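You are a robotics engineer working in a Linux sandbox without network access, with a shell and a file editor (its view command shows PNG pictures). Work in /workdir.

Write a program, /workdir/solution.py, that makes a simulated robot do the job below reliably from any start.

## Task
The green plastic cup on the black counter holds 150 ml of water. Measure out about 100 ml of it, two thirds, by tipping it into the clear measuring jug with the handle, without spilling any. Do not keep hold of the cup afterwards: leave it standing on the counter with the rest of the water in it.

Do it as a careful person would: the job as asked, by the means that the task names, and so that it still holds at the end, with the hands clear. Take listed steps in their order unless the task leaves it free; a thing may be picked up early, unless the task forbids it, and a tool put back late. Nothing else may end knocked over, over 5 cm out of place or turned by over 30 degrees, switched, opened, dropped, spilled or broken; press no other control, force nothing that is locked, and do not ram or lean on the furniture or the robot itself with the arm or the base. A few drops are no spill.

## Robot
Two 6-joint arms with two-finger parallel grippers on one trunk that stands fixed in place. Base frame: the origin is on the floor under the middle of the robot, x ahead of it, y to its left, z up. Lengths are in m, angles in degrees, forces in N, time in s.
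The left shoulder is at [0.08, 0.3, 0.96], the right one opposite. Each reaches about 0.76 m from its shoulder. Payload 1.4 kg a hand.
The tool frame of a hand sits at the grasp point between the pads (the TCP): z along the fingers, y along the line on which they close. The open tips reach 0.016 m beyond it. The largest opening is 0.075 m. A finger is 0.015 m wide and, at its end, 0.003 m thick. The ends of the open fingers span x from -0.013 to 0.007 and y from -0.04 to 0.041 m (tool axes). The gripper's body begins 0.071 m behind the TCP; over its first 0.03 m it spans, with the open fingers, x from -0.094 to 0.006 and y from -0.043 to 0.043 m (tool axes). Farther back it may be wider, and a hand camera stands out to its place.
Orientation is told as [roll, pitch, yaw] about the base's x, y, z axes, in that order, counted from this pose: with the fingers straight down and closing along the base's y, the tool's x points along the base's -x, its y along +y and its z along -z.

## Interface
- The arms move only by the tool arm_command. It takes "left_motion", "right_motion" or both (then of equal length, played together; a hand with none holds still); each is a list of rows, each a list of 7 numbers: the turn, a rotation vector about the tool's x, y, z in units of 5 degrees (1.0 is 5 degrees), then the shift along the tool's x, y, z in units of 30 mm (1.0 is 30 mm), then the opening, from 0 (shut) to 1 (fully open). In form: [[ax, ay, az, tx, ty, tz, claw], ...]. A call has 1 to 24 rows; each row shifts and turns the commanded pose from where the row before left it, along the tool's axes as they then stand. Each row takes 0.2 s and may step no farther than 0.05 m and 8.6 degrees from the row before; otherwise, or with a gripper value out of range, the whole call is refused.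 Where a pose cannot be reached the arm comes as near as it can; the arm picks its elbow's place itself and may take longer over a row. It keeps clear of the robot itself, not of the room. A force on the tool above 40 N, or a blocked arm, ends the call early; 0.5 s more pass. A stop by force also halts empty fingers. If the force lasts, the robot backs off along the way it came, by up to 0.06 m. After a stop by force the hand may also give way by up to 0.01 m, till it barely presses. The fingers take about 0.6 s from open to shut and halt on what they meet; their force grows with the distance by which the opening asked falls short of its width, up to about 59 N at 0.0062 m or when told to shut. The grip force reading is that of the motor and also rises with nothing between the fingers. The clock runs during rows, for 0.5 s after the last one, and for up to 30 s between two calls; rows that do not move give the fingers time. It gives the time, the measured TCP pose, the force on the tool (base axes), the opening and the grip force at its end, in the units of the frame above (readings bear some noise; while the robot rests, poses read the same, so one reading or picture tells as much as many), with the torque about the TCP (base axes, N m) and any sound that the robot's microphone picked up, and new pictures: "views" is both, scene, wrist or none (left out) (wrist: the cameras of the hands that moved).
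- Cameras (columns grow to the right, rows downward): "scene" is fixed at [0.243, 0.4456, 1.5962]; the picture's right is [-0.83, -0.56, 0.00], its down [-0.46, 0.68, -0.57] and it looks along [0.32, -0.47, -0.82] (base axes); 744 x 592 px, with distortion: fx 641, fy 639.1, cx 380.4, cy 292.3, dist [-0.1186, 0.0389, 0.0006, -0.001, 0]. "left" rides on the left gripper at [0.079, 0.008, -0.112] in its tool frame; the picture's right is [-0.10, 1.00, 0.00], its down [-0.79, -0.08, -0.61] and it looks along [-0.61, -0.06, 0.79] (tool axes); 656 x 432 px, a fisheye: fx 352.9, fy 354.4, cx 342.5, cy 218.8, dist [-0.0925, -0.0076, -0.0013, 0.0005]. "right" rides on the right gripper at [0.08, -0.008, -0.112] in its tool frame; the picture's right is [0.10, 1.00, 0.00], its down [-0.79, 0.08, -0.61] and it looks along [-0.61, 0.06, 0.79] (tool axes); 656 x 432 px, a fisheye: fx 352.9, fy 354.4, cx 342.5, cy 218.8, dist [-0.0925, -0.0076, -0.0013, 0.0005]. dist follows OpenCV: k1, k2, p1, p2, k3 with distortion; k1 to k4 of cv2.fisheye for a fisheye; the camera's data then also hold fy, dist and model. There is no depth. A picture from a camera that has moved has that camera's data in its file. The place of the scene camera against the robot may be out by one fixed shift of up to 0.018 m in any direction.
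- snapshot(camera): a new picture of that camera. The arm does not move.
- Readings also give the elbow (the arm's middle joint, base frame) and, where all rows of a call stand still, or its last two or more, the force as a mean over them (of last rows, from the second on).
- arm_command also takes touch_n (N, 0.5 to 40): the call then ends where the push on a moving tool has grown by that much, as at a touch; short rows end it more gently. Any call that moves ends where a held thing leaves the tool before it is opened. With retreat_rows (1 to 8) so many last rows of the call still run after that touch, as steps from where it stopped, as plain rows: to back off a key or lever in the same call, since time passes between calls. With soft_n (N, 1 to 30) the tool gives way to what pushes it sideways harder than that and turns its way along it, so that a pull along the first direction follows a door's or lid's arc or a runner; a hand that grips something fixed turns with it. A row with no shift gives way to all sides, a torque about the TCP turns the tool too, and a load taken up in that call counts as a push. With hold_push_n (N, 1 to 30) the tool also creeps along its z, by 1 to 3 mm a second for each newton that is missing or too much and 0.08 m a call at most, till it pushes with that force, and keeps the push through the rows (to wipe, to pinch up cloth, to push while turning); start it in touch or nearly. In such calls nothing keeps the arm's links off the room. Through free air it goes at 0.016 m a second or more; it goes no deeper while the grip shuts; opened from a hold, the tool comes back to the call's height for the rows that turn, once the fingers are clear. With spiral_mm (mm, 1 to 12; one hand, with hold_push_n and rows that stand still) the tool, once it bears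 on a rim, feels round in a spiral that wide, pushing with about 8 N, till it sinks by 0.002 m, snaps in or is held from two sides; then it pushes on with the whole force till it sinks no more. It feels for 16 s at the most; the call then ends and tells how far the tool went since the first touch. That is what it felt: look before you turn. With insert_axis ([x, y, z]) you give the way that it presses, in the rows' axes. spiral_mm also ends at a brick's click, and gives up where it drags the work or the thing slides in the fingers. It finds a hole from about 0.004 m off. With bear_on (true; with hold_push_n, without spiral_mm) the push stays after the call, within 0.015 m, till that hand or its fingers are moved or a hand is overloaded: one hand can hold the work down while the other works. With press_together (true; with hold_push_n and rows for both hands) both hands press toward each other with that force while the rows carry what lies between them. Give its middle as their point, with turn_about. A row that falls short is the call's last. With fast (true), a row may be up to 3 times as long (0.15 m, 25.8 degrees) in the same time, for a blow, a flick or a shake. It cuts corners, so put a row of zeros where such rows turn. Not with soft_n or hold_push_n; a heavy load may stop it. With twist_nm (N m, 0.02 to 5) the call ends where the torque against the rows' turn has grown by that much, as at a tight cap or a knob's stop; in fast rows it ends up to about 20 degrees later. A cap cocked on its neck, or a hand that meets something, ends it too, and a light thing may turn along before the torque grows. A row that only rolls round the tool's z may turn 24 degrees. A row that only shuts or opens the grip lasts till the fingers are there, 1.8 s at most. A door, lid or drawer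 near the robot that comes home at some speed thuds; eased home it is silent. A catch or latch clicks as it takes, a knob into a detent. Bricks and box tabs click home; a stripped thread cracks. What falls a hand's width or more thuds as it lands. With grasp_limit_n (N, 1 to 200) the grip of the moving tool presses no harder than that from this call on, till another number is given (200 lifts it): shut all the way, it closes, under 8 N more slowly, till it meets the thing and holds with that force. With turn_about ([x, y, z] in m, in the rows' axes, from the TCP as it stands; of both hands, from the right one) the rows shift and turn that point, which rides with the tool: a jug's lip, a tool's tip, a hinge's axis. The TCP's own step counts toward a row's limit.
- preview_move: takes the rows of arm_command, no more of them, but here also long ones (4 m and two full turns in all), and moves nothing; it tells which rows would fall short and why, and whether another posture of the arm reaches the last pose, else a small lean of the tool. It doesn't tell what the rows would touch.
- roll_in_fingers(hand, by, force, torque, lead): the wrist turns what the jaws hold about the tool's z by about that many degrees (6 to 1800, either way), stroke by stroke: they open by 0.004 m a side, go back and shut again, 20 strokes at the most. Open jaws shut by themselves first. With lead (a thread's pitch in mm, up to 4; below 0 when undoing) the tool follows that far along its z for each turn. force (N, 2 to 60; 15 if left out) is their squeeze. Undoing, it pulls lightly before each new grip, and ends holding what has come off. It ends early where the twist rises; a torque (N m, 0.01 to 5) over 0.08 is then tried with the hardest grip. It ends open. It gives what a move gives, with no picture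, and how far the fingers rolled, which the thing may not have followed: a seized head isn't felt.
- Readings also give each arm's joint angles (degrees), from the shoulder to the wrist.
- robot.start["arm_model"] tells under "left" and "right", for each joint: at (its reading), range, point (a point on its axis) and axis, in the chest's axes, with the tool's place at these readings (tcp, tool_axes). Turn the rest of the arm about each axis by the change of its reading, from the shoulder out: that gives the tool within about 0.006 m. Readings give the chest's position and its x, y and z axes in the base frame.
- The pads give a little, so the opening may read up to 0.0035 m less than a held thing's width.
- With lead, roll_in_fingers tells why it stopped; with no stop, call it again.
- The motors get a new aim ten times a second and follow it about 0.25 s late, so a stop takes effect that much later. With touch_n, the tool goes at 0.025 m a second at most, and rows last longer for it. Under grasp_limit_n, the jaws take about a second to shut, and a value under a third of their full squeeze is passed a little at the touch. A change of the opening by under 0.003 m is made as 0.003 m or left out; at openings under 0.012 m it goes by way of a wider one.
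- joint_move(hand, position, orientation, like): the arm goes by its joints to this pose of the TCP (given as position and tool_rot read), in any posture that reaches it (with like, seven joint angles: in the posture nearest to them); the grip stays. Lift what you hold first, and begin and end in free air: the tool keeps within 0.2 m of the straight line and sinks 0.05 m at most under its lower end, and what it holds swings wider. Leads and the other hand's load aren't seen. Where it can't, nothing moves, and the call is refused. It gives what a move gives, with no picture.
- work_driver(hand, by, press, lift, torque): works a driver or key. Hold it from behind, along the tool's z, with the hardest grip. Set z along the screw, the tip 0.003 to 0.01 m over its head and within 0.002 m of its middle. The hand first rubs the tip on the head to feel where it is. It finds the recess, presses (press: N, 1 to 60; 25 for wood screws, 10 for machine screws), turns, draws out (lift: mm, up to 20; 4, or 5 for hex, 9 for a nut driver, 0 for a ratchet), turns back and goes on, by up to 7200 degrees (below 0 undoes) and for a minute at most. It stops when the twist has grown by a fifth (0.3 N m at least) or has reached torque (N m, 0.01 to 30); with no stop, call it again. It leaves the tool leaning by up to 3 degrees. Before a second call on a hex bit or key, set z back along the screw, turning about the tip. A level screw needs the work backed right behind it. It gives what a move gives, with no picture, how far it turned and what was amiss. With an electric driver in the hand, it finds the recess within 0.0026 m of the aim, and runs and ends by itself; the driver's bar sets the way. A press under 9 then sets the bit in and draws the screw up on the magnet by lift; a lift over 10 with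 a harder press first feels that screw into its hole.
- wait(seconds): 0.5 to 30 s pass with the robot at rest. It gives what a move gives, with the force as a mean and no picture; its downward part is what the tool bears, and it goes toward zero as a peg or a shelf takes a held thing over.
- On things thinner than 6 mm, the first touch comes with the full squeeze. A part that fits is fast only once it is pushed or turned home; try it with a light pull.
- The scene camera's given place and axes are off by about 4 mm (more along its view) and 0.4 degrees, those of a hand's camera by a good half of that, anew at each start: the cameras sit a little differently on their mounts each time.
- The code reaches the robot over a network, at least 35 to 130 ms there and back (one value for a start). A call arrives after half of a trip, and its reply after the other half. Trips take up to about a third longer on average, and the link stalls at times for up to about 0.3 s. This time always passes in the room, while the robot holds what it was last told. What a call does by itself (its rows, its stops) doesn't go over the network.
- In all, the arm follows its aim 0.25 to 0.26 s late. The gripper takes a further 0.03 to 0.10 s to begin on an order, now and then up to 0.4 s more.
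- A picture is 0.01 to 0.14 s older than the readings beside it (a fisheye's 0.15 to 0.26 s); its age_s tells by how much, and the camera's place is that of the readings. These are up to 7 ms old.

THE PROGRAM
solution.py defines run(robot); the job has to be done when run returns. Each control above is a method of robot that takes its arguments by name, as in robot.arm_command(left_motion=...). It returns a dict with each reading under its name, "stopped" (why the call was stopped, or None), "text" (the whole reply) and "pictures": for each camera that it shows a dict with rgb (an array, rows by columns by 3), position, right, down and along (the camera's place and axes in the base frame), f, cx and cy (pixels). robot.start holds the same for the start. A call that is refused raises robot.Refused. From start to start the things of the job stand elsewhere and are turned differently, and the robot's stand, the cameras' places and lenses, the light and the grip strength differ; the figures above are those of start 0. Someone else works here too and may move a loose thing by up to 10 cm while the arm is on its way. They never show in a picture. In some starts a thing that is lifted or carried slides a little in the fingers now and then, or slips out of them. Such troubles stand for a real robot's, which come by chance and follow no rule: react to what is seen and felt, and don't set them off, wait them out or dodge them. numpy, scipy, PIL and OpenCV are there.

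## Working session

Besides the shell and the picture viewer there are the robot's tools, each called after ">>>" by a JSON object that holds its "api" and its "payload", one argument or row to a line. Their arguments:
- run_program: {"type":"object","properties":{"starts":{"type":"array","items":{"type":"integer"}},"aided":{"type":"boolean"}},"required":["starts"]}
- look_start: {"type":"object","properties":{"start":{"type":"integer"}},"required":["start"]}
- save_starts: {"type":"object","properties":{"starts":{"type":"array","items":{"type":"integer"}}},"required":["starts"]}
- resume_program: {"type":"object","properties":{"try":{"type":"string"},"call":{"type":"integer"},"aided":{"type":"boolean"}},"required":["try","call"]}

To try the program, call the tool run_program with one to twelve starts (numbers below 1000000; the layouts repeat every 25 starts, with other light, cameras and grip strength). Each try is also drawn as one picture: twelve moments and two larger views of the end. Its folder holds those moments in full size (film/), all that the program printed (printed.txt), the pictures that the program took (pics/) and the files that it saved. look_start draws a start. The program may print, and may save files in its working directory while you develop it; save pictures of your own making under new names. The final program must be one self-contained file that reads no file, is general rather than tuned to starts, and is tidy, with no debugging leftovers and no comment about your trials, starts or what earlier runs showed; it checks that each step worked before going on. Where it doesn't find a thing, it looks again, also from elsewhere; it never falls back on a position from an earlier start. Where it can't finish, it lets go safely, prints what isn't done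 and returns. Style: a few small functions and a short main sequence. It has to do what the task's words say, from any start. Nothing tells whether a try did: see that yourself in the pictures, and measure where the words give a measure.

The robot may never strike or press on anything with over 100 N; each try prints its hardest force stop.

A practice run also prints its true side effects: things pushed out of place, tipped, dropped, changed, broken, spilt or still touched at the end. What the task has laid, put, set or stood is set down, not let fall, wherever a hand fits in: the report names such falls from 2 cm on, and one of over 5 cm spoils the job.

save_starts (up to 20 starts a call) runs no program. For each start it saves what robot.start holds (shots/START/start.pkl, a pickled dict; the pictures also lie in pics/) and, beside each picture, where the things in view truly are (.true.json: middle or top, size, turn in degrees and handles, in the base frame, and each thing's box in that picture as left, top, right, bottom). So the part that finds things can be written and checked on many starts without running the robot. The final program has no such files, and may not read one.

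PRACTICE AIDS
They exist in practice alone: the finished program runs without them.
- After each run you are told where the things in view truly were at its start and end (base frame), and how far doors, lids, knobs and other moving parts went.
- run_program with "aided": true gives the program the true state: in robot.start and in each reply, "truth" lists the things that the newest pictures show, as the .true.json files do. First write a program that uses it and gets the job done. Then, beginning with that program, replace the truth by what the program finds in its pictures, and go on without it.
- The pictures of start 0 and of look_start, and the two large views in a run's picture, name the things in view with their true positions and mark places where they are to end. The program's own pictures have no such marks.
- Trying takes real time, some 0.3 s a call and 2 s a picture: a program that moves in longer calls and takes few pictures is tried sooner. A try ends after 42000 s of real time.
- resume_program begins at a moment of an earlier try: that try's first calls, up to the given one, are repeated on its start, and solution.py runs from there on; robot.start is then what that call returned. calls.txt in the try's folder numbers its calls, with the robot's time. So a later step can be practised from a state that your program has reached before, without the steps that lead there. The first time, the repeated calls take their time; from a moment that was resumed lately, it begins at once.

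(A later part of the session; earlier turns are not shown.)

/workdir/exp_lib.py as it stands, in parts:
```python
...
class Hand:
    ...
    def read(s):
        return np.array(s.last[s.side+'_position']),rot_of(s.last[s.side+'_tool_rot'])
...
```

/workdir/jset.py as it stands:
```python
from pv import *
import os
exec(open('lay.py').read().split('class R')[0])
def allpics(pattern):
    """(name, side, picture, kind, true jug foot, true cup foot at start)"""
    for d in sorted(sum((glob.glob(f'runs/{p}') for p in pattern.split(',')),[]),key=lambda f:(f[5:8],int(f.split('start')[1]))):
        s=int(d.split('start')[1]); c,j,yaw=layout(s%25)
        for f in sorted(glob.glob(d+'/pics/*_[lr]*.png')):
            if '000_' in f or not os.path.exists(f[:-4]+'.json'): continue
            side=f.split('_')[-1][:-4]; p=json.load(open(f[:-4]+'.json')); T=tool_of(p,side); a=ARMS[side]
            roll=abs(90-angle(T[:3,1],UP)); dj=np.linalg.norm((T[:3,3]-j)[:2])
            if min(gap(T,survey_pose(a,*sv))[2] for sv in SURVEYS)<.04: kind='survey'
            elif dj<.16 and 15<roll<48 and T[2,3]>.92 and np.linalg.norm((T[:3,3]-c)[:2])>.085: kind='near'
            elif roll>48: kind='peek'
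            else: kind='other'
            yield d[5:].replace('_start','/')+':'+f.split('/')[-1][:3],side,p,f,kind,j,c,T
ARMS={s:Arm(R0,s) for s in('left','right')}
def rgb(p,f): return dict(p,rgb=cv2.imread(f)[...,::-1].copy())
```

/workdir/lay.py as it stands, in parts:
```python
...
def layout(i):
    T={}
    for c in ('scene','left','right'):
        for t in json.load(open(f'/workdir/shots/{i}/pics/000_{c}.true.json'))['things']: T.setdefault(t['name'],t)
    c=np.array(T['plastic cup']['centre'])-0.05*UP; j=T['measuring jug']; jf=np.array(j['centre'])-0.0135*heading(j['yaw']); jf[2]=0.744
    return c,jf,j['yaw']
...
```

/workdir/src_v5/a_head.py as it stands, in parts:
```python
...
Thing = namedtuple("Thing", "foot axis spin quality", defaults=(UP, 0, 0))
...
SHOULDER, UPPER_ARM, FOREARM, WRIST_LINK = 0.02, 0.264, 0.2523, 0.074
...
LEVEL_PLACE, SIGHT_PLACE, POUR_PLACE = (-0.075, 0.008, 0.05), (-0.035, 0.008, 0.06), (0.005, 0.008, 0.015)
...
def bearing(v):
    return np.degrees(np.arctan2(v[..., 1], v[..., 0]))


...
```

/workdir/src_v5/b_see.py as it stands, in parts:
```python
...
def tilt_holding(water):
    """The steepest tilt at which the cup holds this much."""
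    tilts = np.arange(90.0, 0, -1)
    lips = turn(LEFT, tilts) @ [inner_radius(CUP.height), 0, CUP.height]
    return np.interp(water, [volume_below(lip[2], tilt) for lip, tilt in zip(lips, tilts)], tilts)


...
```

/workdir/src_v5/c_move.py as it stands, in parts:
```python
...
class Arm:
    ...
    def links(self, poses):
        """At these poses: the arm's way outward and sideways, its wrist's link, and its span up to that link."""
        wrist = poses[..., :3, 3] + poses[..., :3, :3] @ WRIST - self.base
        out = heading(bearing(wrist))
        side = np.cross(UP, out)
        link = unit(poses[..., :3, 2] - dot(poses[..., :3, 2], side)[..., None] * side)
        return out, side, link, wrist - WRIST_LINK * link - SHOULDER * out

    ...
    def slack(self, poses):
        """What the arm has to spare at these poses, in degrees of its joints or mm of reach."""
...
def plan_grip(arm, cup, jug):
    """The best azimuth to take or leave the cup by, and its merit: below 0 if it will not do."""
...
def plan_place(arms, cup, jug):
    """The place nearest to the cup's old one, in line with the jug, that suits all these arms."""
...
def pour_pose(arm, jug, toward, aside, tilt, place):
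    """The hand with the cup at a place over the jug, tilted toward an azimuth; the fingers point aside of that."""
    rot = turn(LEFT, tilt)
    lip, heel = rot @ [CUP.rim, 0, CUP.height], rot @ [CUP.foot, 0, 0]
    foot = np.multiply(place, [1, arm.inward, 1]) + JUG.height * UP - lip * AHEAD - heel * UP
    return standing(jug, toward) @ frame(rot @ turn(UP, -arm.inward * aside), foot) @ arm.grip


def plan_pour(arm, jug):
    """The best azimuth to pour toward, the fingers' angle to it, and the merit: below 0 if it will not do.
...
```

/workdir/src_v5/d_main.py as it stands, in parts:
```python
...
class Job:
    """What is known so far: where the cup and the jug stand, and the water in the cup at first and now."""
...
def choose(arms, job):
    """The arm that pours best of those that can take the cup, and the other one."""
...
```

View /workdir/v/a.png

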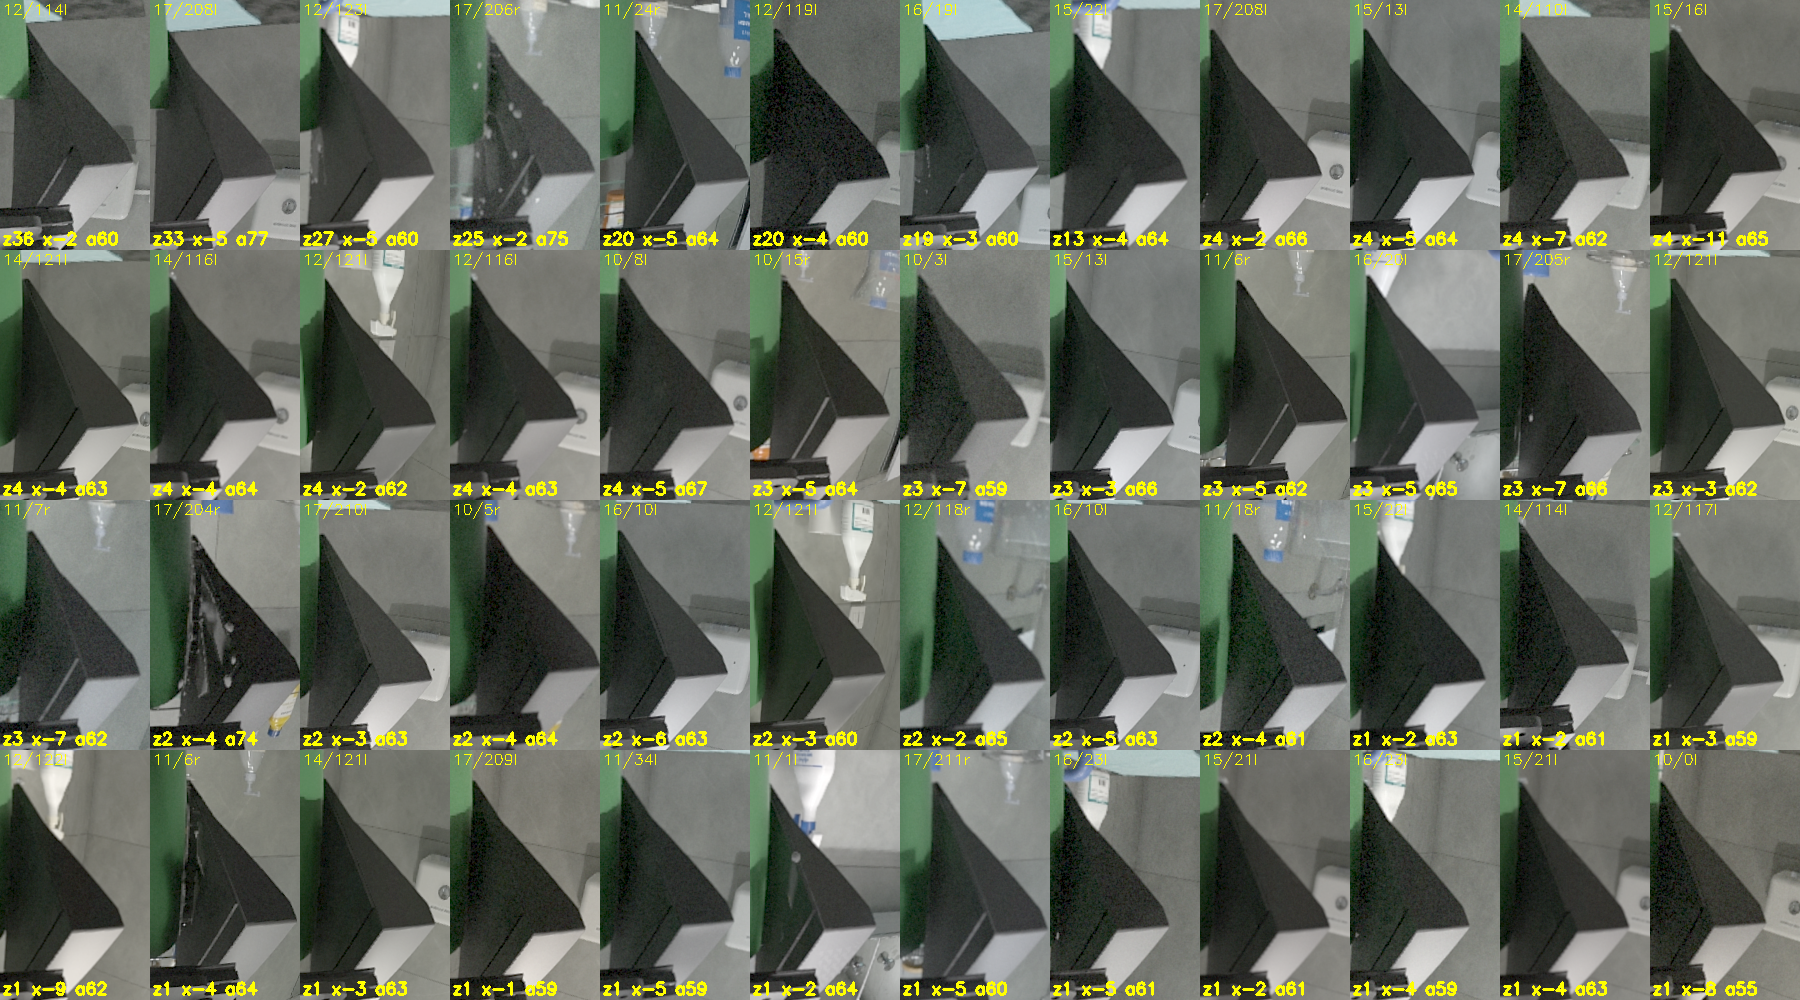

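```bash
cd /workdir && cat > t52.py <<'E'
from jset import *
exec(open('src/d_main.py').read())
arms=[ARMS['right'],ARMS['left']]
print(tilt_holding(150),tilt_holding(50))
def table(arm,jug,aside,tilts,places):
    swing=np.arange(50.,121,2); toward=bearing(jug.foot-arm.base)+arm.inward*swing
    P=pour_pose(arm,jug,toward[:,None],np.full((len(swing),1),aside),tilts,places); S=arm.slack(P); R=1000*(UPPER_ARM+FOREARM-np.linalg.norm(arm.links(P)[3],axis=-1)); return swing,S,R
for i in range(25):
    c,j,yaw=layout(i); job=Job(); job.cup=Thing(c); job.jug=Thing(j+[.012,0,0]); a,o=choose(arms,job)
    out=[]
    for aside in (52,56,60,64):
        sw,S,R=table(a,job.jug,aside,[38,44,60,76],[SIGHT_PLACE]+3*[POUR_PLACE]); k=S[:,1:].min(1).argmax(); out.append(f'a{aside} sw{sw[k]:.0f} {S[k].round().astype(int)}')
    rel=plan_place(arms,job.cup,job.jug)
    print(i,a.side[0],j[:2].round(2),*out,'| pour %.0f %.0f grip %.0f %.0f relay %.2f %.0f %.0f'%(*(plan_pour(x,job.jug)[2] for x in(a,o)),*(plan_grip(x,job.cup,job.jug)[1] for x in (a,o)),np.linalg.norm(rel.foot-c),*(plan_grip(x,rel,job.jug)[1] for x in (a,o))))
c,j,yaw=layout(6); sw,S,R=table(arms[0],Thing(j+[.012,0,0]),56,[38,44,60,76],[SIGHT_PLACE]+3*[POUR_PLACE])
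for x in zip(sw[::3],S[::3].round(),R[::3].round()): print(*x)
print(arms[0].limits)
E
python t52.py
```

```text
50.96867859561938 69.98928303113321
0 l [0.67 0.16] a52 sw82 [-3 14 15 18] a56 sw82 [ 7 23 24 28] a60 sw84 [14 31 35 41] a64 sw86 [20 40 45 40] | pour 44 -81 grip 100 100 relay 0.00 100 100
1 r [0.57 0.18] a52 sw82 [-66 -52 -52 -50] a56 sw82 [-57 -44 -43 -40] a60 sw84 [-50 -35 -32 -27] a64 sw86 [-44 -28 -22 -15] | pour -23 47 grip 100 -1 relay 0.09 100 86
2 r [ 0.59 -0.02] a52 sw82 [22 40 41 43] a56 sw80 [34 49 49 46] a60 sw80 [43 57 56 44] a64 sw82 [49 62 55 44] | pour 47 46 grip 100 -1 relay 0.00 100 -1
3 l [0.62 0.21] a52 sw80 [44 53 54 46] a56 sw80 [49 58 55 45] a60 sw82 [53 63 54 44] a64 sw82 [58 66 56 44] | pour 47 -74 grip 100 88 relay 0.00 100 88
4 r [0.59 0.11] a52 sw82 [-39 -24 -24 -22] a56 sw82 [-30 -15 -15 -11] a60 sw84 [-23  -7  -4   2] a64 sw86 [-17   1   6  14] | pour 3 47 grip 100 -1 relay 0.16 100 88
5 r [0.54 0.06] a52 sw80 [30 47 46 45] a56 sw80 [40 53 54 46] a60 sw80 [49 58 56 44] a64 sw82 [54 63 55 44] | pour 47 47 grip 100 -1 relay 0.12 94 47
6 r [0.63 0.  ] a52 sw82 [-15   1   2   5] a56 sw82 [-5 10 11 15] a60 sw84 [ 1 19 22 28] a64 sw86 [ 8 27 32 40] | pour 42 42 grip 100 -1 relay 0.00 100 -1
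7 r [0.61 0.05] a52 sw82 [-26 -10 -10  -7] a56 sw82 [-16  -1   0   3] a60 sw84 [-10   7  11  16] a64 sw86 [-3 15 21 28] | pour 26 47 grip 100 -1 relay 0.09 94 51
8 l [0.57 0.15] a52 sw80 [47 57 54 46] a56 sw80 [52 62 55 45] a60 sw82 [57 64 55 45] a64 sw82 [61 66 56 43] | pour 47 -4 grip 100 100 relay 0.00 100 100
9 l [0.52 0.16] a52 sw80 [51 61 54 46] a56 sw82 [55 61 54 45] a60 sw82 [60 60 55 44] a64 sw84 [64 57 55 44] | pour 47 34 grip 98 100 relay 0.00 98 100
10 l [0.53 0.16] a52 sw80 [51 61 54 46] a56 sw82 [55 61 54 45] a60 sw82 [60 60 55 44] a64 sw84 [64 58 55 44] | pour 47 34 grip 100 90 relay 0.00 100 90
11 r [0.56 0.05] a52 sw82 [14 32 33 36] a56 sw82 [24 41 43 44] a60 sw80 [35 49 50 44] a64 sw82 [42 57 55 44] | pour 47 47 grip 100 -1 relay 0.09 96 54
12 l [0.68 0.26] a52 sw82 [ 5 22 23 26] a56 sw82 [14 31 32 36] a60 sw84 [21 39 43 42] a64 sw82 [32 47 50 44] | pour 46 -148 grip 100 100 relay 0.00 100 100
13 l [0.58 0.17] a52 sw80 [47 56 54 46] a56 sw80 [51 61 55 45] a60 sw82 [56 64 55 45] a64 sw82 [60 66 56 43] | pour 47 -25 grip 100 100 relay 0.00 100 100
14 l [0.61 0.16] a52 sw80 [43 52 53 46] a56 sw80 [48 57 55 45] a60 sw82 [53 62 54 44] a64 sw82 [58 66 56 44] | pour 47 -38 grip 100 86 relay 0.00 100 86
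15 r [0.62 0.03] a52 sw82 [-17  -1   0   3] a56 sw82 [-7  8  9 13] a60 sw84 [ 0 17 20 26] a64 sw86 [ 6 25 30 38] | pour 35 47 grip 100 73 relay 0.01 100 63
16 l [0.47 0.15] a52 sw82 [52 54 52 46] a56 sw82 [56 52 50 45] a60 sw84 [58 49 47 44] a64 sw84 [55 47 44 42] | pour 47 47 grip 100 95 relay 0.01 100 95
17 l [0.64 0.13] a52 sw82 [23 42 43 43] a56 sw80 [35 51 50 46] a60 sw80 [44 57 56 44] a64 sw82 [51 62 55 44] | pour 47 -40 grip 100 93 relay 0.00 100 93
18 r [ 0.62 -0.02] a52 sw82 [ 2 19 20 23] a56 sw82 [11 28 29 33] a60 sw84 [18 36 40 42] a64 sw82 [29 44 46 44] | pour 45 42 grip 60 -1 relay 0.00 60 -1
19 l [0.51 0.21] a52 sw80 [52 58 54 46] a56 sw82 [56 56 54 45] a60 sw84 [60 53 51 44] a64 sw84 [59 51 48 44] | pour 47 -1 grip 100 100 relay 0.00 100 100
20 l [0.57 0.16] a52 sw80 [48 57 54 46] a56 sw80 [53 62 55 45] a60 sw82 [57 64 55 45] a64 sw82 [61 66 56 43] | pour 47 -7 grip 88 100 relay 0.00 88 100
21 l [0.66 0.1 ] a52 sw82 [-6 11 12 15] a56 sw82 [ 4 20 21 25] a60 sw84 [11 28 32 38] a64 sw86 [17 36 42 40] | pour 44 -40 grip 100 100 relay 0.00 100 100
22 l [0.55 0.23] a52 sw80 [50 60 54 46] a56 sw82 [54 61 54 45] a60 sw82 [59 63 55 44] a64 sw84 [63 61 54 43] | pour 47 -45 grip 99 100 relay 0.03 98 100
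23 l [0.64 0.27] a52 sw78 [41 50 49 46] a56 sw80 [46 55 55 45] a60 sw82 [51 60 54 44] a64 sw82 [56 65 56 44] | pour 47 -127 grip 100 100 relay 0.00 100 100
24 r [0.48 0.01] a52 sw80 [49 58 54 47] a56 sw82 [53 62 53 45] a60 sw82 [58 64 55 45] a64 sw84 [62 64 54 43] | pour 47 47 grip 98 23 relay 0.03 84 30
50.0 [  2. -16. -44. -72.] [  2. -16. -44. -72.]
56.0 [  6.  -7. -30. -52.] [  6.  -7. -30. -52.]
62.0 [  7.   0. -17. -33.] [  7.   0. -17. -33.]
68.0 [  6.   6.  -6. -16.] [  6.   6.  -6. -16.]
74.0 [ 2.  9.  3. -1.] [ 2.  9.  3. -1.]
80.0 [-3. 10. 10. 11.] [-3. 10. 10. 11.]
86.0 [-10.  10.  14.  22.] [-10.  10.  14.  22.]
92.0 [-20.   7.  17.  30.] [-20.   7.  17.  30.]
98.0 [-30.   3.  19.  29.] [-30.   3.  19.  36.]
104.0 [-43.  -3.  18.  25.] [-43.  -3.  18.  41.]
110.0 [-57. -11.  15.  20.] [-57. -11.  15.  43.]
116.0 [-72. -21.  11.  16.] [-72. -21.  11.  43.]
[[   2.  175.]
 [ -88.   88.]
 [   2.  178.]
 [-118.  118.]]
```

```bash
cd /workdir && ls && wc -l src/* solution.py && cmp solution.py sol_017.py && echo same && cat src/a_head* src/d_main*
```

```text
a.pkl
ana.py
b.pkl
data.py
dev_log.py
dev_wrap.py
ed.py
exp1.py
exp2.py
exp3.py
exp4.py
exp5.py
exp6.py
exp7.py
exp8.py
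exp_lib.py
far.pkl
jset.py
kin.py
lay.py
mk.py
mont.py
o1.txt
o17.txt
o2.txt
o36.txt
pics
pv.py
runs
shots
show.py
sol_012.py
sol_017.py
solution.py
src
src_v1
src_v2
src_v3
src_v4
src_v4b
src_v5
start0
t1.py
t10.py
t11.py
t12.py
t13.py
t14.py
t15.py
t16.py
t17.py
t18.py
t19.py
t2.py
t20.py
t21.py
t22.py
t23.py
t24.py
t25.py
t26.py
t27.py
t28.py
t29.py
t3.py
t30.py
t31.py
t32.py
t33.py
t34.py
t35.py
t36.py
t37.py
t38.py
t39.py
t4.py
t40.py
t41.py
t42.py
t43.py
t44.py
t45.py
t46.py
t47.py
t48.py
t49.py
t5.py
t50.py
t51.py
t52.py
t6.py
t7.py
t8.py
t9.py
v
vis.py
  129 src/a_head.py
  228 src/b_see.py
  193 src/c_move.py
  235 src/d_main.py
  785 solution.py
 1570 total
same
"""Measure out 100 ml of the water in the green cup into the measuring jug.

The hands' cameras find the cup and the jug and gauge the water. One hand takes the cup
from the side; its camera sets the cup's lip over the jug and tells the cup's true tilt,
which decides how much runs out. The pour is brisk, as a trickle would run down the cup.
Lengths are in m, angles in degrees, volumes in ml; poses are 4 x 4 matrices.
"""
from collections import namedtuple
from contextlib import suppress

import numpy as np
from scipy.ndimage import gaussian_filter, gaussian_filter1d, grey_opening, map_coordinates, maximum_filter
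from scipy.optimize import least_squares
from scipy.spatial.transform import Rotation

AHEAD, LEFT, UP = np.eye(3)
FINGERS_DOWN = np.diag([-1.0, 1.0, -1.0])

Shape = namedtuple("Shape", "foot rim height floor")      # two outer radii and two heights
Thing = namedtuple("Thing", "foot axis spin quality", defaults=(UP, 0, 0))

COUNTER = 0.744                                   # rough height, where searches begin
CUP, CUP_WALL = Shape(0.029, 0.037, 0.100, 0.004), 0.002
JUG, JUG_SPOUT, JUG_HANDLE = Shape(0.0486, 0.059, 0.145, 0.003), 0.012, 0.100
STATED, WANTED, LEEWAY = 150, 100, 12
ATTEMPTS = 7

SHOULDER, UPPER_ARM, FOREARM, WRIST_LINK = 0.02, 0.264, 0.2523, 0.074
CROOK = np.radians(13.75)                         # the elbow's reading with the arm stretched
WRIST = np.array([-0.044, 0, -0.1663])            # in the tool's axes, as are the next two
CAMERA = np.array([0.08, 0, -0.112])
HAND = np.array([[x, side * y, z, radius] for side in (-1, 1) for x, y, z, radius in (
    (0, 0.038, 0.005, 0.012), (-0.03, 0.04, -0.04, 0.022), (-0.015, 0.055, -0.08, 0.022),
    (-0.075, 0.055, -0.08, 0.022), (0.08, 0.008, -0.112, 0.022), (-0.044, 0, -0.15, 0.05))])

GRIP_PITCH, GRIP_HEIGHT, GRIP_FORCE, MOST_SLIDE = 30, 0.048, 20, 0.028
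STANDOFF, LIFT = 0.12, 0.19

# A hand's inward swing and pitch: to look round, to look into the cup, and to be out of the way.
SURVEYS, PEEKS, PARKED = [(12, 62), (26, 52), (0, 66)], [(0, 40), (10, 42), (-8, 40)], (-15, 62)

# The cup's lip past the jug's middle and away from the hand, and its heel above the jug's rim.
LEVEL_PLACE, SIGHT_PLACE, POUR_PLACE = (-0.075, 0.008, 0.05), (-0.035, 0.008, 0.06), (0.005, 0.008, 0.015)
SIGHT_MARGIN, READY_MARGIN = 13, 7                # short of the tilt at which the water reaches the lip
OVERSHOOT = 5.9                                   # a brisk pour lags behind the tilt by this much
STEP, LINE = 1, 2                                 # kinds of edge, by the derivative that finds them


class Trouble(Exception):
    """A step did not work out."""


class Stuck(Exception):
    """It would not be safe to go on."""


# ---------------------------------------------------------------- geometry

def unit(v):
    return v / (np.linalg.norm(v, axis=-1, keepdims=True) + 1e-12)


def dot(a, b):
    return (a * b).sum(-1)


def heading(azimuth):
    a = np.radians(azimuth)
    return np.stack([np.cos(a), np.sin(a), 0 * a], -1)


def bearing(v):
    return np.degrees(np.arctan2(v[..., 1], v[..., 0]))


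def angle(a, b):
    return np.degrees(np.arccos(np.clip(dot(unit(a), unit(b)), -1, 1)))


def turn(axis, degrees):
    spin = np.multiply.outer(degrees, axis)
    return Rotation.from_rotvec(spin.reshape(-1, 3), degrees=True).as_matrix().reshape(spin.shape + (3,))


def align(a, b):
    """The least rotation that takes direction a to direction b."""
    return turn(unit(np.cross(a, b)), angle(a, b))


def frame(rot, place):
    pose = np.zeros(np.broadcast_shapes(np.shape(rot)[:-2], np.shape(place)[:-1]) + (4, 4))
    pose[..., :3, :3], pose[..., :3, 3], pose[..., 3, 3] = rot, place, 1
    return pose


def shifted(pose, by):
    return frame(pose[..., :3, :3], pose[..., :3, 3] + by)


def carried(pose, points):
    """Points given in a pose's axes, in the base frame."""
    return points @ np.swapaxes(pose[..., :3, :3], -1, -2) + pose[..., None, :3, 3]


def grid(*axes):
    return np.stack(np.meshgrid(*axes, indexing="ij"), -1)


def around(reach, step):
    return np.arange(-round(reach / step), round(reach / step) + 1) * step


def nearby(foot, reach):
    return foot + grid(around(reach, 0.008), around(reach, 0.008), around(min(reach, 0.024), 0.008))


def counter_places():
    return grid(np.arange(0.36, 0.86, 0.007), np.arange(-0.46, 0.46, 0.007), [COUNTER])


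def ring(centre, radius, count):
    return centre[..., None, :] + radius * heading(np.arange(count) * 360 / count)


def standing(thing, azimuth):
    """A thing's axes: z up through it, x toward an azimuth."""
    return frame(align(UP, thing.axis) @ turn(UP, azimuth), thing.foot)


# ---------------------------------------------------------------- the steps

class Job:
    """What is known so far: where the cup and the jug stand, and the water in the cup at first and now."""
    cup = jug = full = water = None

    def enough(self):
        return self.full is not None and self.full - self.water > WANTED - LEEWAY


def grounded(view, thing):
    """A thing set upright on the counter: a hand's camera tells distances better than its own pitch."""
    sight, drop = thing.foot - view.eye, view.eye[2] - COUNTER
    return Thing(view.eye - drop * UP + np.sqrt(max(sight @ sight - drop ** 2, 0)) * heading(bearing(sight)),
                 quality=thing.quality)


def park(arm):
    with suppress(Trouble):
        arm.glide(survey_pose(arm, *PARKED))


def locate(arms, find, name):
    """Where a thing stands. The drawn-back hands look from one place after another till two views agree."""
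    sightings = []
    for swing, pitch in SURVEYS:
        for arm in arms:
            arm.glide(survey_pose(arm, swing, pitch))
            view = arm.look()
            if thing := find(view, counter_places()):
                sightings.append(grounded(view, thing))
        groups = [[b for b in sightings if np.linalg.norm(a.foot - b.foot) < 0.07] for a in sightings]
        alike = max(groups, key=lambda group: sum(thing.quality for thing in group), default=[])
        if len(alike) > 1:
            break
    if not alike:
        raise Trouble(f"the {name} is nowhere to be seen")
    return Thing(np.mean([thing.foot for thing in alike], 0))


def choose(arms, job):
    """The arm that pours best of those that can take the cup, and the other one."""
    def merit(arm):
        gripping = plan_grip(arm, job.cup, job.jug)[1]
        return plan_pour(arm, job.jug)[2] + gripping / 2 if gripping > 0 else -np.inf

    if max(map(merit, arms)) == -np.inf:
        raise Trouble("neither arm can get at the cup")
    return sorted(arms, key=merit, reverse=True)


def peek(arm, job, expected):
    """Finds the cup standing and gauges its water, again from elsewhere if that is not as expected."""
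    amounts = []
    for swing, pitch in PEEKS:
        arm.glide(peek_pose(arm, job.cup.foot, swing, pitch))
        view = arm.look()
        cup = find_cup(view, counter_places())
        if cup and (water := gauge(view, cup)):
            job.cup = grounded(view, cup)
            amounts.append(water)
            if abs(np.median(amounts) - expected) < LEEWAY:
                break
    if not amounts:
        raise Trouble("the water in the cup does not show")
    job.water = np.median(amounts)
    job.full = job.full or job.water


def let_go(arm):
    """Opens the hand and draws it back and up."""
    arm.set_claw(1)
    arm.grip = grip_pose()
    back = shifted(arm.pose, STANDOFF * (UP / 4 - heading(bearing(arm.pose[:3, 2]))))
    arm.glide(back, shifted(back, LIFT * UP), speed=0.15)


def take(arm, job):
    """Closes in on the cup, looking again before each step, and grips it."""
    azimuth, _ = plan_grip(arm, job.cup, job.jug)
    standoff = standing(job.cup, azimuth) @ grip_pose(STANDOFF)
    arm.glide(shifted(standoff, LIFT * UP), standoff)
    try:
        for short, play in ((0.06, 0.05), (0.03, 0.02), (0.004, 0.012)):
            cup = find_cup(arm.look(), nearby(job.cup.foot, play), job.cup.axis)
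            if cup is None or np.linalg.norm(cup.foot - job.cup.foot) > play:
                raise Trouble("the cup is no longer where it was")
            job.cup = cup._replace(spin=azimuth)
            goal = standing(cup, azimuth) @ grip_pose(short)
            arm.glide(goal, speed=0.1)
        if np.linalg.norm(gap(arm.pose, goal)[0]) > 0.01:
            raise Trouble("the fingers did not get round the cup")
        arm.set_claw(0)
    except Trouble:
        let_go(arm)
        raise


def check_load(arm):
    """A picture of the cup in the hand, which has to sit well enough to pour."""
    view = arm.look_at_load()
    if abs(arm.grip[2, 3] - GRIP_HEIGHT) > MOST_SLIDE:
        raise Trouble("the cup has slid in the fingers")
    return view


def lift(arm, job):
    """Lifts the cup higher than the jug and sets it upright."""
    place = raised(standing(job.cup, job.cup.spin))
    arm.glide(shifted(arm.pose, 0.05 * UP), place @ arm.grip, speed=0.15)
    check_load(arm)
    arm.glide(place @ arm.grip)


def way_to_pour(arm, job):
    """The hand's pose for each tilt and place of the cup; it follows what is learnt of the jug and the grip."""
    toward, aside, merit = plan_pour(arm, job.jug)
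    if merit < 0:
        raise Trouble(f"the {arm.side} arm does not reach over the jug")
    return lambda tilt, place=POUR_PLACE: pour_pose(arm, job.jug, toward, aside, tilt, place)


def sight(arm, other, job):
    """Brings the tilted cup beside the jug, where the hand's camera sees both, and finds the jug anew."""
    for _ in range(3):
        pose, before = way_to_pour(arm, job), job.jug.foot
        arm.glide(pose(0, LEVEL_PLACE), pose(tilt_holding(job.full) - SIGHT_MARGIN, SIGHT_PLACE))
        jug = find_jug_below(check_load(arm), before)
        job.jug = jug or locate([other], find_jug, "jug")
        if not jug:
            park(other)
        elif np.linalg.norm((jug.foot - before)[:2]) < 0.05:
            return
    raise Trouble("the jug does not show beside the cup")


def line_up(arm, job, pose, tilt):
    """Sets the tilted cup's lip over the jug, till the hand's camera confirms it."""
    for _ in range(4):
        arm.glide(pose(tilt - 8), pose(tilt), speed=0.1)
        jug = refit_jug(check_load(arm), job.jug)
        if jug is None:
            raise Trouble("the jug is no longer under the cup")
        job.jug = jug
        if gap(arm.pose, pose(tilt))[2] < 0.018:
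            return
    raise Trouble("the cup does not come to rest over the jug")


def pour(arm, job):
    """Tips the cup briskly over the jug, as far as leaves the right amount in it, and rights it."""
    pose = way_to_pour(arm, job)
    ready, peak = tilt_holding(job.full) - READY_MARGIN, tilt_holding(job.full - WANTED) + OVERSHOOT
    line_up(arm, job, pose, ready)
    try:
        arm.follow(pose(np.r_[np.linspace(ready, peak, 9)[1:], peak, peak, np.arange(peak - 8, ready - 8, -8)]))
    finally:
        arm.glide(pose(ready - 8), pose(0, LEVEL_PLACE), speed=0.15)


def touch_down(arm):
    """Lowers the hand in small steps until it stays behind its aim, as the counter bears the cup."""
    lags = []
    for _ in range(20):
        arm.follow(np.array([shifted(arm.pose, -0.004 * UP)]))
        lags.append(arm.pose[2, 3] - arm.aim[2, 3])
        if lags[-1] > min(lags) + 0.005:
            return
    raise Trouble("the cup did not meet the counter")


def stand_cup(arm, place):
    """Takes the cup over to a place and down onto the counter."""
    arm.glide(raised(place) @ arm.grip)
    arm.glide(shifted(place, 0.09 * UP) @ arm.grip, speed=0.15)
    arm.look_at_load()
    arm.glide(shifted(place, 0.018 * UP) @ arm.grip, speed=0.1)
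    touch_down(arm)


def put_down(arm, other, job):
    """Stands the cup on the counter, and only then lets go; where the other arm reaches it, if that one has to pour."""
    takers = [arm] if plan_pour(arm, job.jug)[2] > 0 else [arm, other]
    job.cup = plan_place(takers, job.cup, job.jug)
    azimuth, _ = plan_grip(arm, job.cup, job.jug)
    for swing in (0, 0, -10, 10):
        try:
            stand_cup(arm, standing(job.cup, azimuth + swing))
        except Trouble as trouble:
            print(f"While putting the cup down: {trouble}.")
            if arm.holding:
                continue
        return let_go(arm)
    raise Stuck("the cup is still in the hand, as it could not be stood on the counter")


def attempt(arms, job):
    job.cup, job.jug = locate(arms, find_cup, "cup"), locate(arms, find_jug, "jug")
    arm, other = choose(arms, job)
    park(other)
    peek(arm, job, job.water or STATED)
    if job.enough():
        return
    take(arm, job)
    try:
        lift(arm, job)
        sight(arm, other, job)
        pour(arm, job)
    finally:
        put_down(arm, other, job)
    peek(arm, job, job.full - WANTED)


def report(job):
    if job.full is None:
        return "Not done: nothing was poured."
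    verdict = "Done" if abs(job.full - job.water - WANTED) < LEEWAY else "Not done as asked"
    return f"{verdict}: the cup held {job.full:.0f} ml and was last seen standing with {job.water:.0f} ml."


def run(robot):
    arms, job = [Arm(robot, side) for side in ("right", "left")], Job()
    for _ in range(ATTEMPTS):
        try:
            attempt(arms, job)
        except Trouble as trouble:
            print(f"Setback: {trouble}.")
        except Stuck as reason:
            print(f"Not done: {reason}.")
            return
        for arm in arms:
            park(arm)
        if job.enough():
            break
    print(report(job))
```

```bash
cd /workdir && cat src/c_move*
```

```text
# ---------------------------------------------------------------- moving

class Arm:
    """One arm: what it can reach, where it is, and where it was last sent."""

    def __init__(self, robot, side):
        self.robot, self.side, self.reply = robot, side, robot.start
        self.inward = 1 if side == "right" else -1
        model = robot.start["arm_model"][side]
        self.base = np.add(robot.start["chest position"], [*model["point"][0][:2], model["point"][1][2]])
        self.limits = np.array(model["range"])[3:]
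        self.aim, self.claw = self.pose, 1.0
        self.grip = grip_pose()                   # the hand in the axes of the cup that it holds

    @property
    def pose(self):
        rot = Rotation.from_euler("xyz", self.reply[self.side + "_tool_rot"], degrees=True).as_matrix()
        return frame(rot @ FINGERS_DOWN, self.reply[self.side + "_position"])

    @property
    def holding(self):
        return self.claw == 0 and self.reply[self.side + "_width"] > 0.055

    def links(self, poses):
        """At these poses: the arm's way outward and sideways, its wrist's link, and its span up to that link."""
        wrist = poses[..., :3, 3] + poses[..., :3, :3] @ WRIST - self.base
        out = heading(bearing(wrist))
        side = np.cross(UP, out)
        link = unit(poses[..., :3, 2] - dot(poses[..., :3, 2], side)[..., None] * side)
        return out, side, link, wrist - WRIST_LINK * link - SHOULDER * out

    def within_reach(self, poses):
        """The poses, drawn toward the shoulder where the arm would be stretched."""
        out, _, _, span = self.links(poses)
        farthest = np.sqrt((UPPER_ARM + FOREARM - 0.004) ** 2 - span[:, 2] ** 2)
        return shifted(poses, np.minimum(farthest - dot(span, out), 0)[:, None] * out)

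    def slack(self, poses):
        """What the arm has to spare at these poses, in degrees of its joints or mm of reach."""
        x, y, z = np.moveaxis(poses[..., :3, :3], -1, 0)
        out, side, link, span = self.links(poses)
        reach = np.linalg.norm(span, axis=-1)
        bend = np.arccos(np.clip((reach ** 2 - UPPER_ARM ** 2 - FOREARM ** 2) / (2 * UPPER_ARM * FOREARM), -1, 1))
        lift = np.arctan2(dot(span, out), span[..., 2]) - np.arcsin(np.clip(FOREARM * np.sin(bend) / reach, 0, 1))
        across = np.cross(side, link)
        joints = np.degrees(np.stack([
            bend + CROOK,
            np.arctan2(dot(link, out), link[..., 2]) % (2 * np.pi) - lift - bend - CROOK,
            np.pi / 2 - self.inward * np.arcsin(dot(z, side)),
            -self.inward * np.arctan2(dot(across, y), dot(across, x))], -1))
        spare = np.minimum(joints - self.limits[:, 0], self.limits[:, 1] - joints).min(-1) - 8
        return np.minimum(spare, 1000 * (UPPER_ARM + FOREARM - reach))

    def follow(self, poses, **options):
        """Takes the hand through poses, 0.2 s apart, aiming beyond them by as much as it now sags."""
        now = self.pose
        aims = self.within_reach(frame(self.aim[:3, :3] @ now[:3, :3].T @ poses[:, :3, :3],
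                                       poses[:, :3, 3] + self.aim[:3, 3] - now[:3, 3]))
        steps = np.linalg.inv([self.aim, *aims[:-1]]) @ aims
        turns = Rotation.from_matrix(steps[:, :3, :3]).as_rotvec(degrees=True)
        rows = np.c_[turns / 5, steps[:, :3, 3] / 0.03, np.full(len(aims), self.claw)]
        for part in np.array_split(rows, -(-len(rows) // 24)):
            try:
                self.reply = self.robot.arm_command(**{self.side + "_motion": part.tolist()}, **options)
                hitch = self.reply["stopped"] or ("out of reach" in self.reply["text"] and "it fell short")
            except self.robot.Refused as refusal:
                hitch = refusal
            if hitch:
                self.aim = self.pose
                raise Trouble(f"the {self.side} arm did not finish its move ({hitch})")
        self.aim = aims[-1]
        if self.claw == 0 and not self.holding:
            raise Trouble("the cup is not in the hand")

    def glide(self, *goals, speed=0.2):
        """Moves straight from goal to goal, easing in and out."""
        starts = [self.pose, *goals]
        self.follow(np.concatenate([between(start, goal, speed) for start, goal in zip(starts, goals)]))

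    def set_claw(self, claw):
        self.claw = claw
        self.follow(np.array([self.pose] * 4), grasp_limit_n=GRIP_FORCE)

    def look(self):
        return View(self.robot.snapshot(camera=self.side)["pictures"][self.side])

    def look_at_load(self):
        """Looks, and notes how the cup now sits in the fingers."""
        view, usual = self.look(), self.pose @ np.linalg.inv(grip_pose())
        slides = grid(np.arange(-0.016, 0.03, 0.004), around(0.004, 0.004), np.arange(-0.054, 0.02, 0.003))
        if cup := find_cup(view, carried(usual, slides), usual[:3, 2]):
            self.grip = np.linalg.inv(frame(align(usual[:3, 2], cup.axis) @ usual[:3, :3], cup.foot)) @ self.pose
        return view


def gap(start, goal):
    """The shift and the turn from one pose to another, and the longer of the two, with a degree counting as 6 mm."""
    shift = goal[:3, 3] - start[:3, 3]
    spin = Rotation.from_matrix(goal[:3, :3] @ start[:3, :3].T).as_rotvec(degrees=True)
    return shift, spin, max(np.linalg.norm(shift), 0.006 * np.linalg.norm(spin))


def between(start, goal, speed):
    """Poses 0.2 s apart from start to goal, no faster than speed."""
    shift, spin, length = gap(start, goal)
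    count = int(length / (0.2 * speed)) + 3
    pace = np.minimum(np.minimum(np.arange(count) + 1, count - np.arange(count)), 3)
    done = np.cumsum(pace) / pace.sum()
    return frame(turn(spin, done) @ start[:3, :3], start[:3, 3] + done[:, None] * shift)


# ---------------------------------------------------------------- planning

def facing(azimuth, pitch):
    """The hand's axes with its fingers pointing toward an azimuth, pitch degrees below level."""
    return turn(UP, azimuth) @ turn(LEFT, np.subtract(pitch, 90)) @ FINGERS_DOWN


def grip_pose(short=0.0):
    """The hand in the cup's axes: at the cup, or so far short of it and a little higher."""
    short = np.asarray(short)[..., None]
    return frame(facing(0, GRIP_PITCH), (GRIP_HEIGHT + short / 4) * UP - short * AHEAD)


def raised(place):
    """A place lifted over the jug's rim and drawn back a little."""
    return shifted(place, LIFT * UP - 0.06 * place[..., :3, 0])


def clearance(poses, jug):
    """The gap between the hand and the jug, whichever way its handle points."""
    balls = carried(poses, HAND[:, :3]) - jug.foot
    beside, above = np.linalg.norm(balls[..., :2], axis=-1) - JUG_HANDLE, balls[..., 2] - JUG.height
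    return (np.maximum(beside, above) - HAND[:, 3]).min(-1)


def plan_grip(arm, cup, jug):
    """The best azimuth to take or leave the cup by, and its merit: below 0 if it will not do."""
    swing = around(48, 4)
    azimuths = bearing(cup.foot - arm.base) + swing
    places = standing(cup, azimuths)
    poses = places[:, None] @ grip_pose([0, 0.04, 0.08, STANDOFF])
    slack = np.minimum(arm.slack(poses).min(1), arm.slack(raised(places) @ grip_pose())) - 8
    room = 1000 * clearance(poses, jug).min(1) + 30
    merit = np.minimum(slack, 10) + np.minimum(room, 65) + 25 - abs(swing) / 2
    merit[np.minimum(slack, room) < 0] = -1
    return azimuths[merit.argmax()], merit.max()


def plan_place(arms, cup, jug):
    """The place nearest to the cup's old one, in line with the jug, that suits all these arms."""
    def moved(shift):
        return cup._replace(foot=cup.foot + shift * heading(bearing(jug.foot - cup.foot)))

    def merit(shift):
        shifts = [shift] if len(arms) == 1 else [shift - 0.03, shift, shift + 0.02]
        return min(50, *(plan_grip(arm, moved(s), jug)[1] for arm in arms for s in shifts)) - 100 * abs(shift)

    room = np.linalg.norm((jug.foot - cup.foot)[:2]) - JUG_HANDLE - CUP.rim
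    return moved(max(np.minimum(np.arange(-0.06, 0.22, 0.015), room), key=merit))


def survey_pose(arm, swing, pitch):
    """The hand drawn back and up, its camera on the counter."""
    return frame(facing(arm.inward * swing, pitch), arm.base + 0.32 * heading(arm.inward * swing) + 0.12 * UP)


def peek_pose(arm, foot, swing, pitch):
    """The hand on its side, so that its camera looks steeply into the cup."""
    rot = facing(bearing(foot - arm.base) + arm.inward * swing, pitch) @ turn(UP, -90 * arm.inward)
    gaze = unit(np.array([-0.3, 0.47 * arm.inward, 1]))
    return frame(rot, foot + 0.025 * UP - rot @ (CAMERA + 0.3 * gaze))


def pour_pose(arm, jug, toward, aside, tilt, place):
    """The hand with the cup at a place over the jug, tilted toward an azimuth; the fingers point aside of that."""
    rot = turn(LEFT, tilt)
    lip, heel = rot @ [CUP.rim, 0, CUP.height], rot @ [CUP.foot, 0, 0]
    foot = np.multiply(place, [1, arm.inward, 1]) + JUG.height * UP - lip * AHEAD - heel * UP
    return standing(jug, toward) @ frame(rot @ turn(UP, -arm.inward * aside), foot) @ arm.grip


def plan_pour(arm, jug):
    """The best azimuth to pour toward, the fingers' angle to it, and the merit: below 0 if it will not do.
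    The smaller that angle, the farther the lower finger is from the stream, but the shorter the reach."""
    swing, aside = grid(np.arange(60.0, 111, 2), np.arange(60.0, 81, 4)).reshape(-1, 2).T
    toward = bearing(jug.foot - arm.base) + arm.inward * swing
    poses = pour_pose(arm, jug, toward[:, None], aside[:, None], [38, 44, 60, 76], [SIGHT_PLACE] + 3 * [POUR_PLACE])
    slack = arm.slack(poses).min(1) - 8
    merit = np.where(slack > 0, 2 * (81 - aside) + np.minimum(slack, 25) / 5 - abs(swing - 80) / 20, slack)
    return toward[merit.argmax()], aside[merit.argmax()], merit.max()
```

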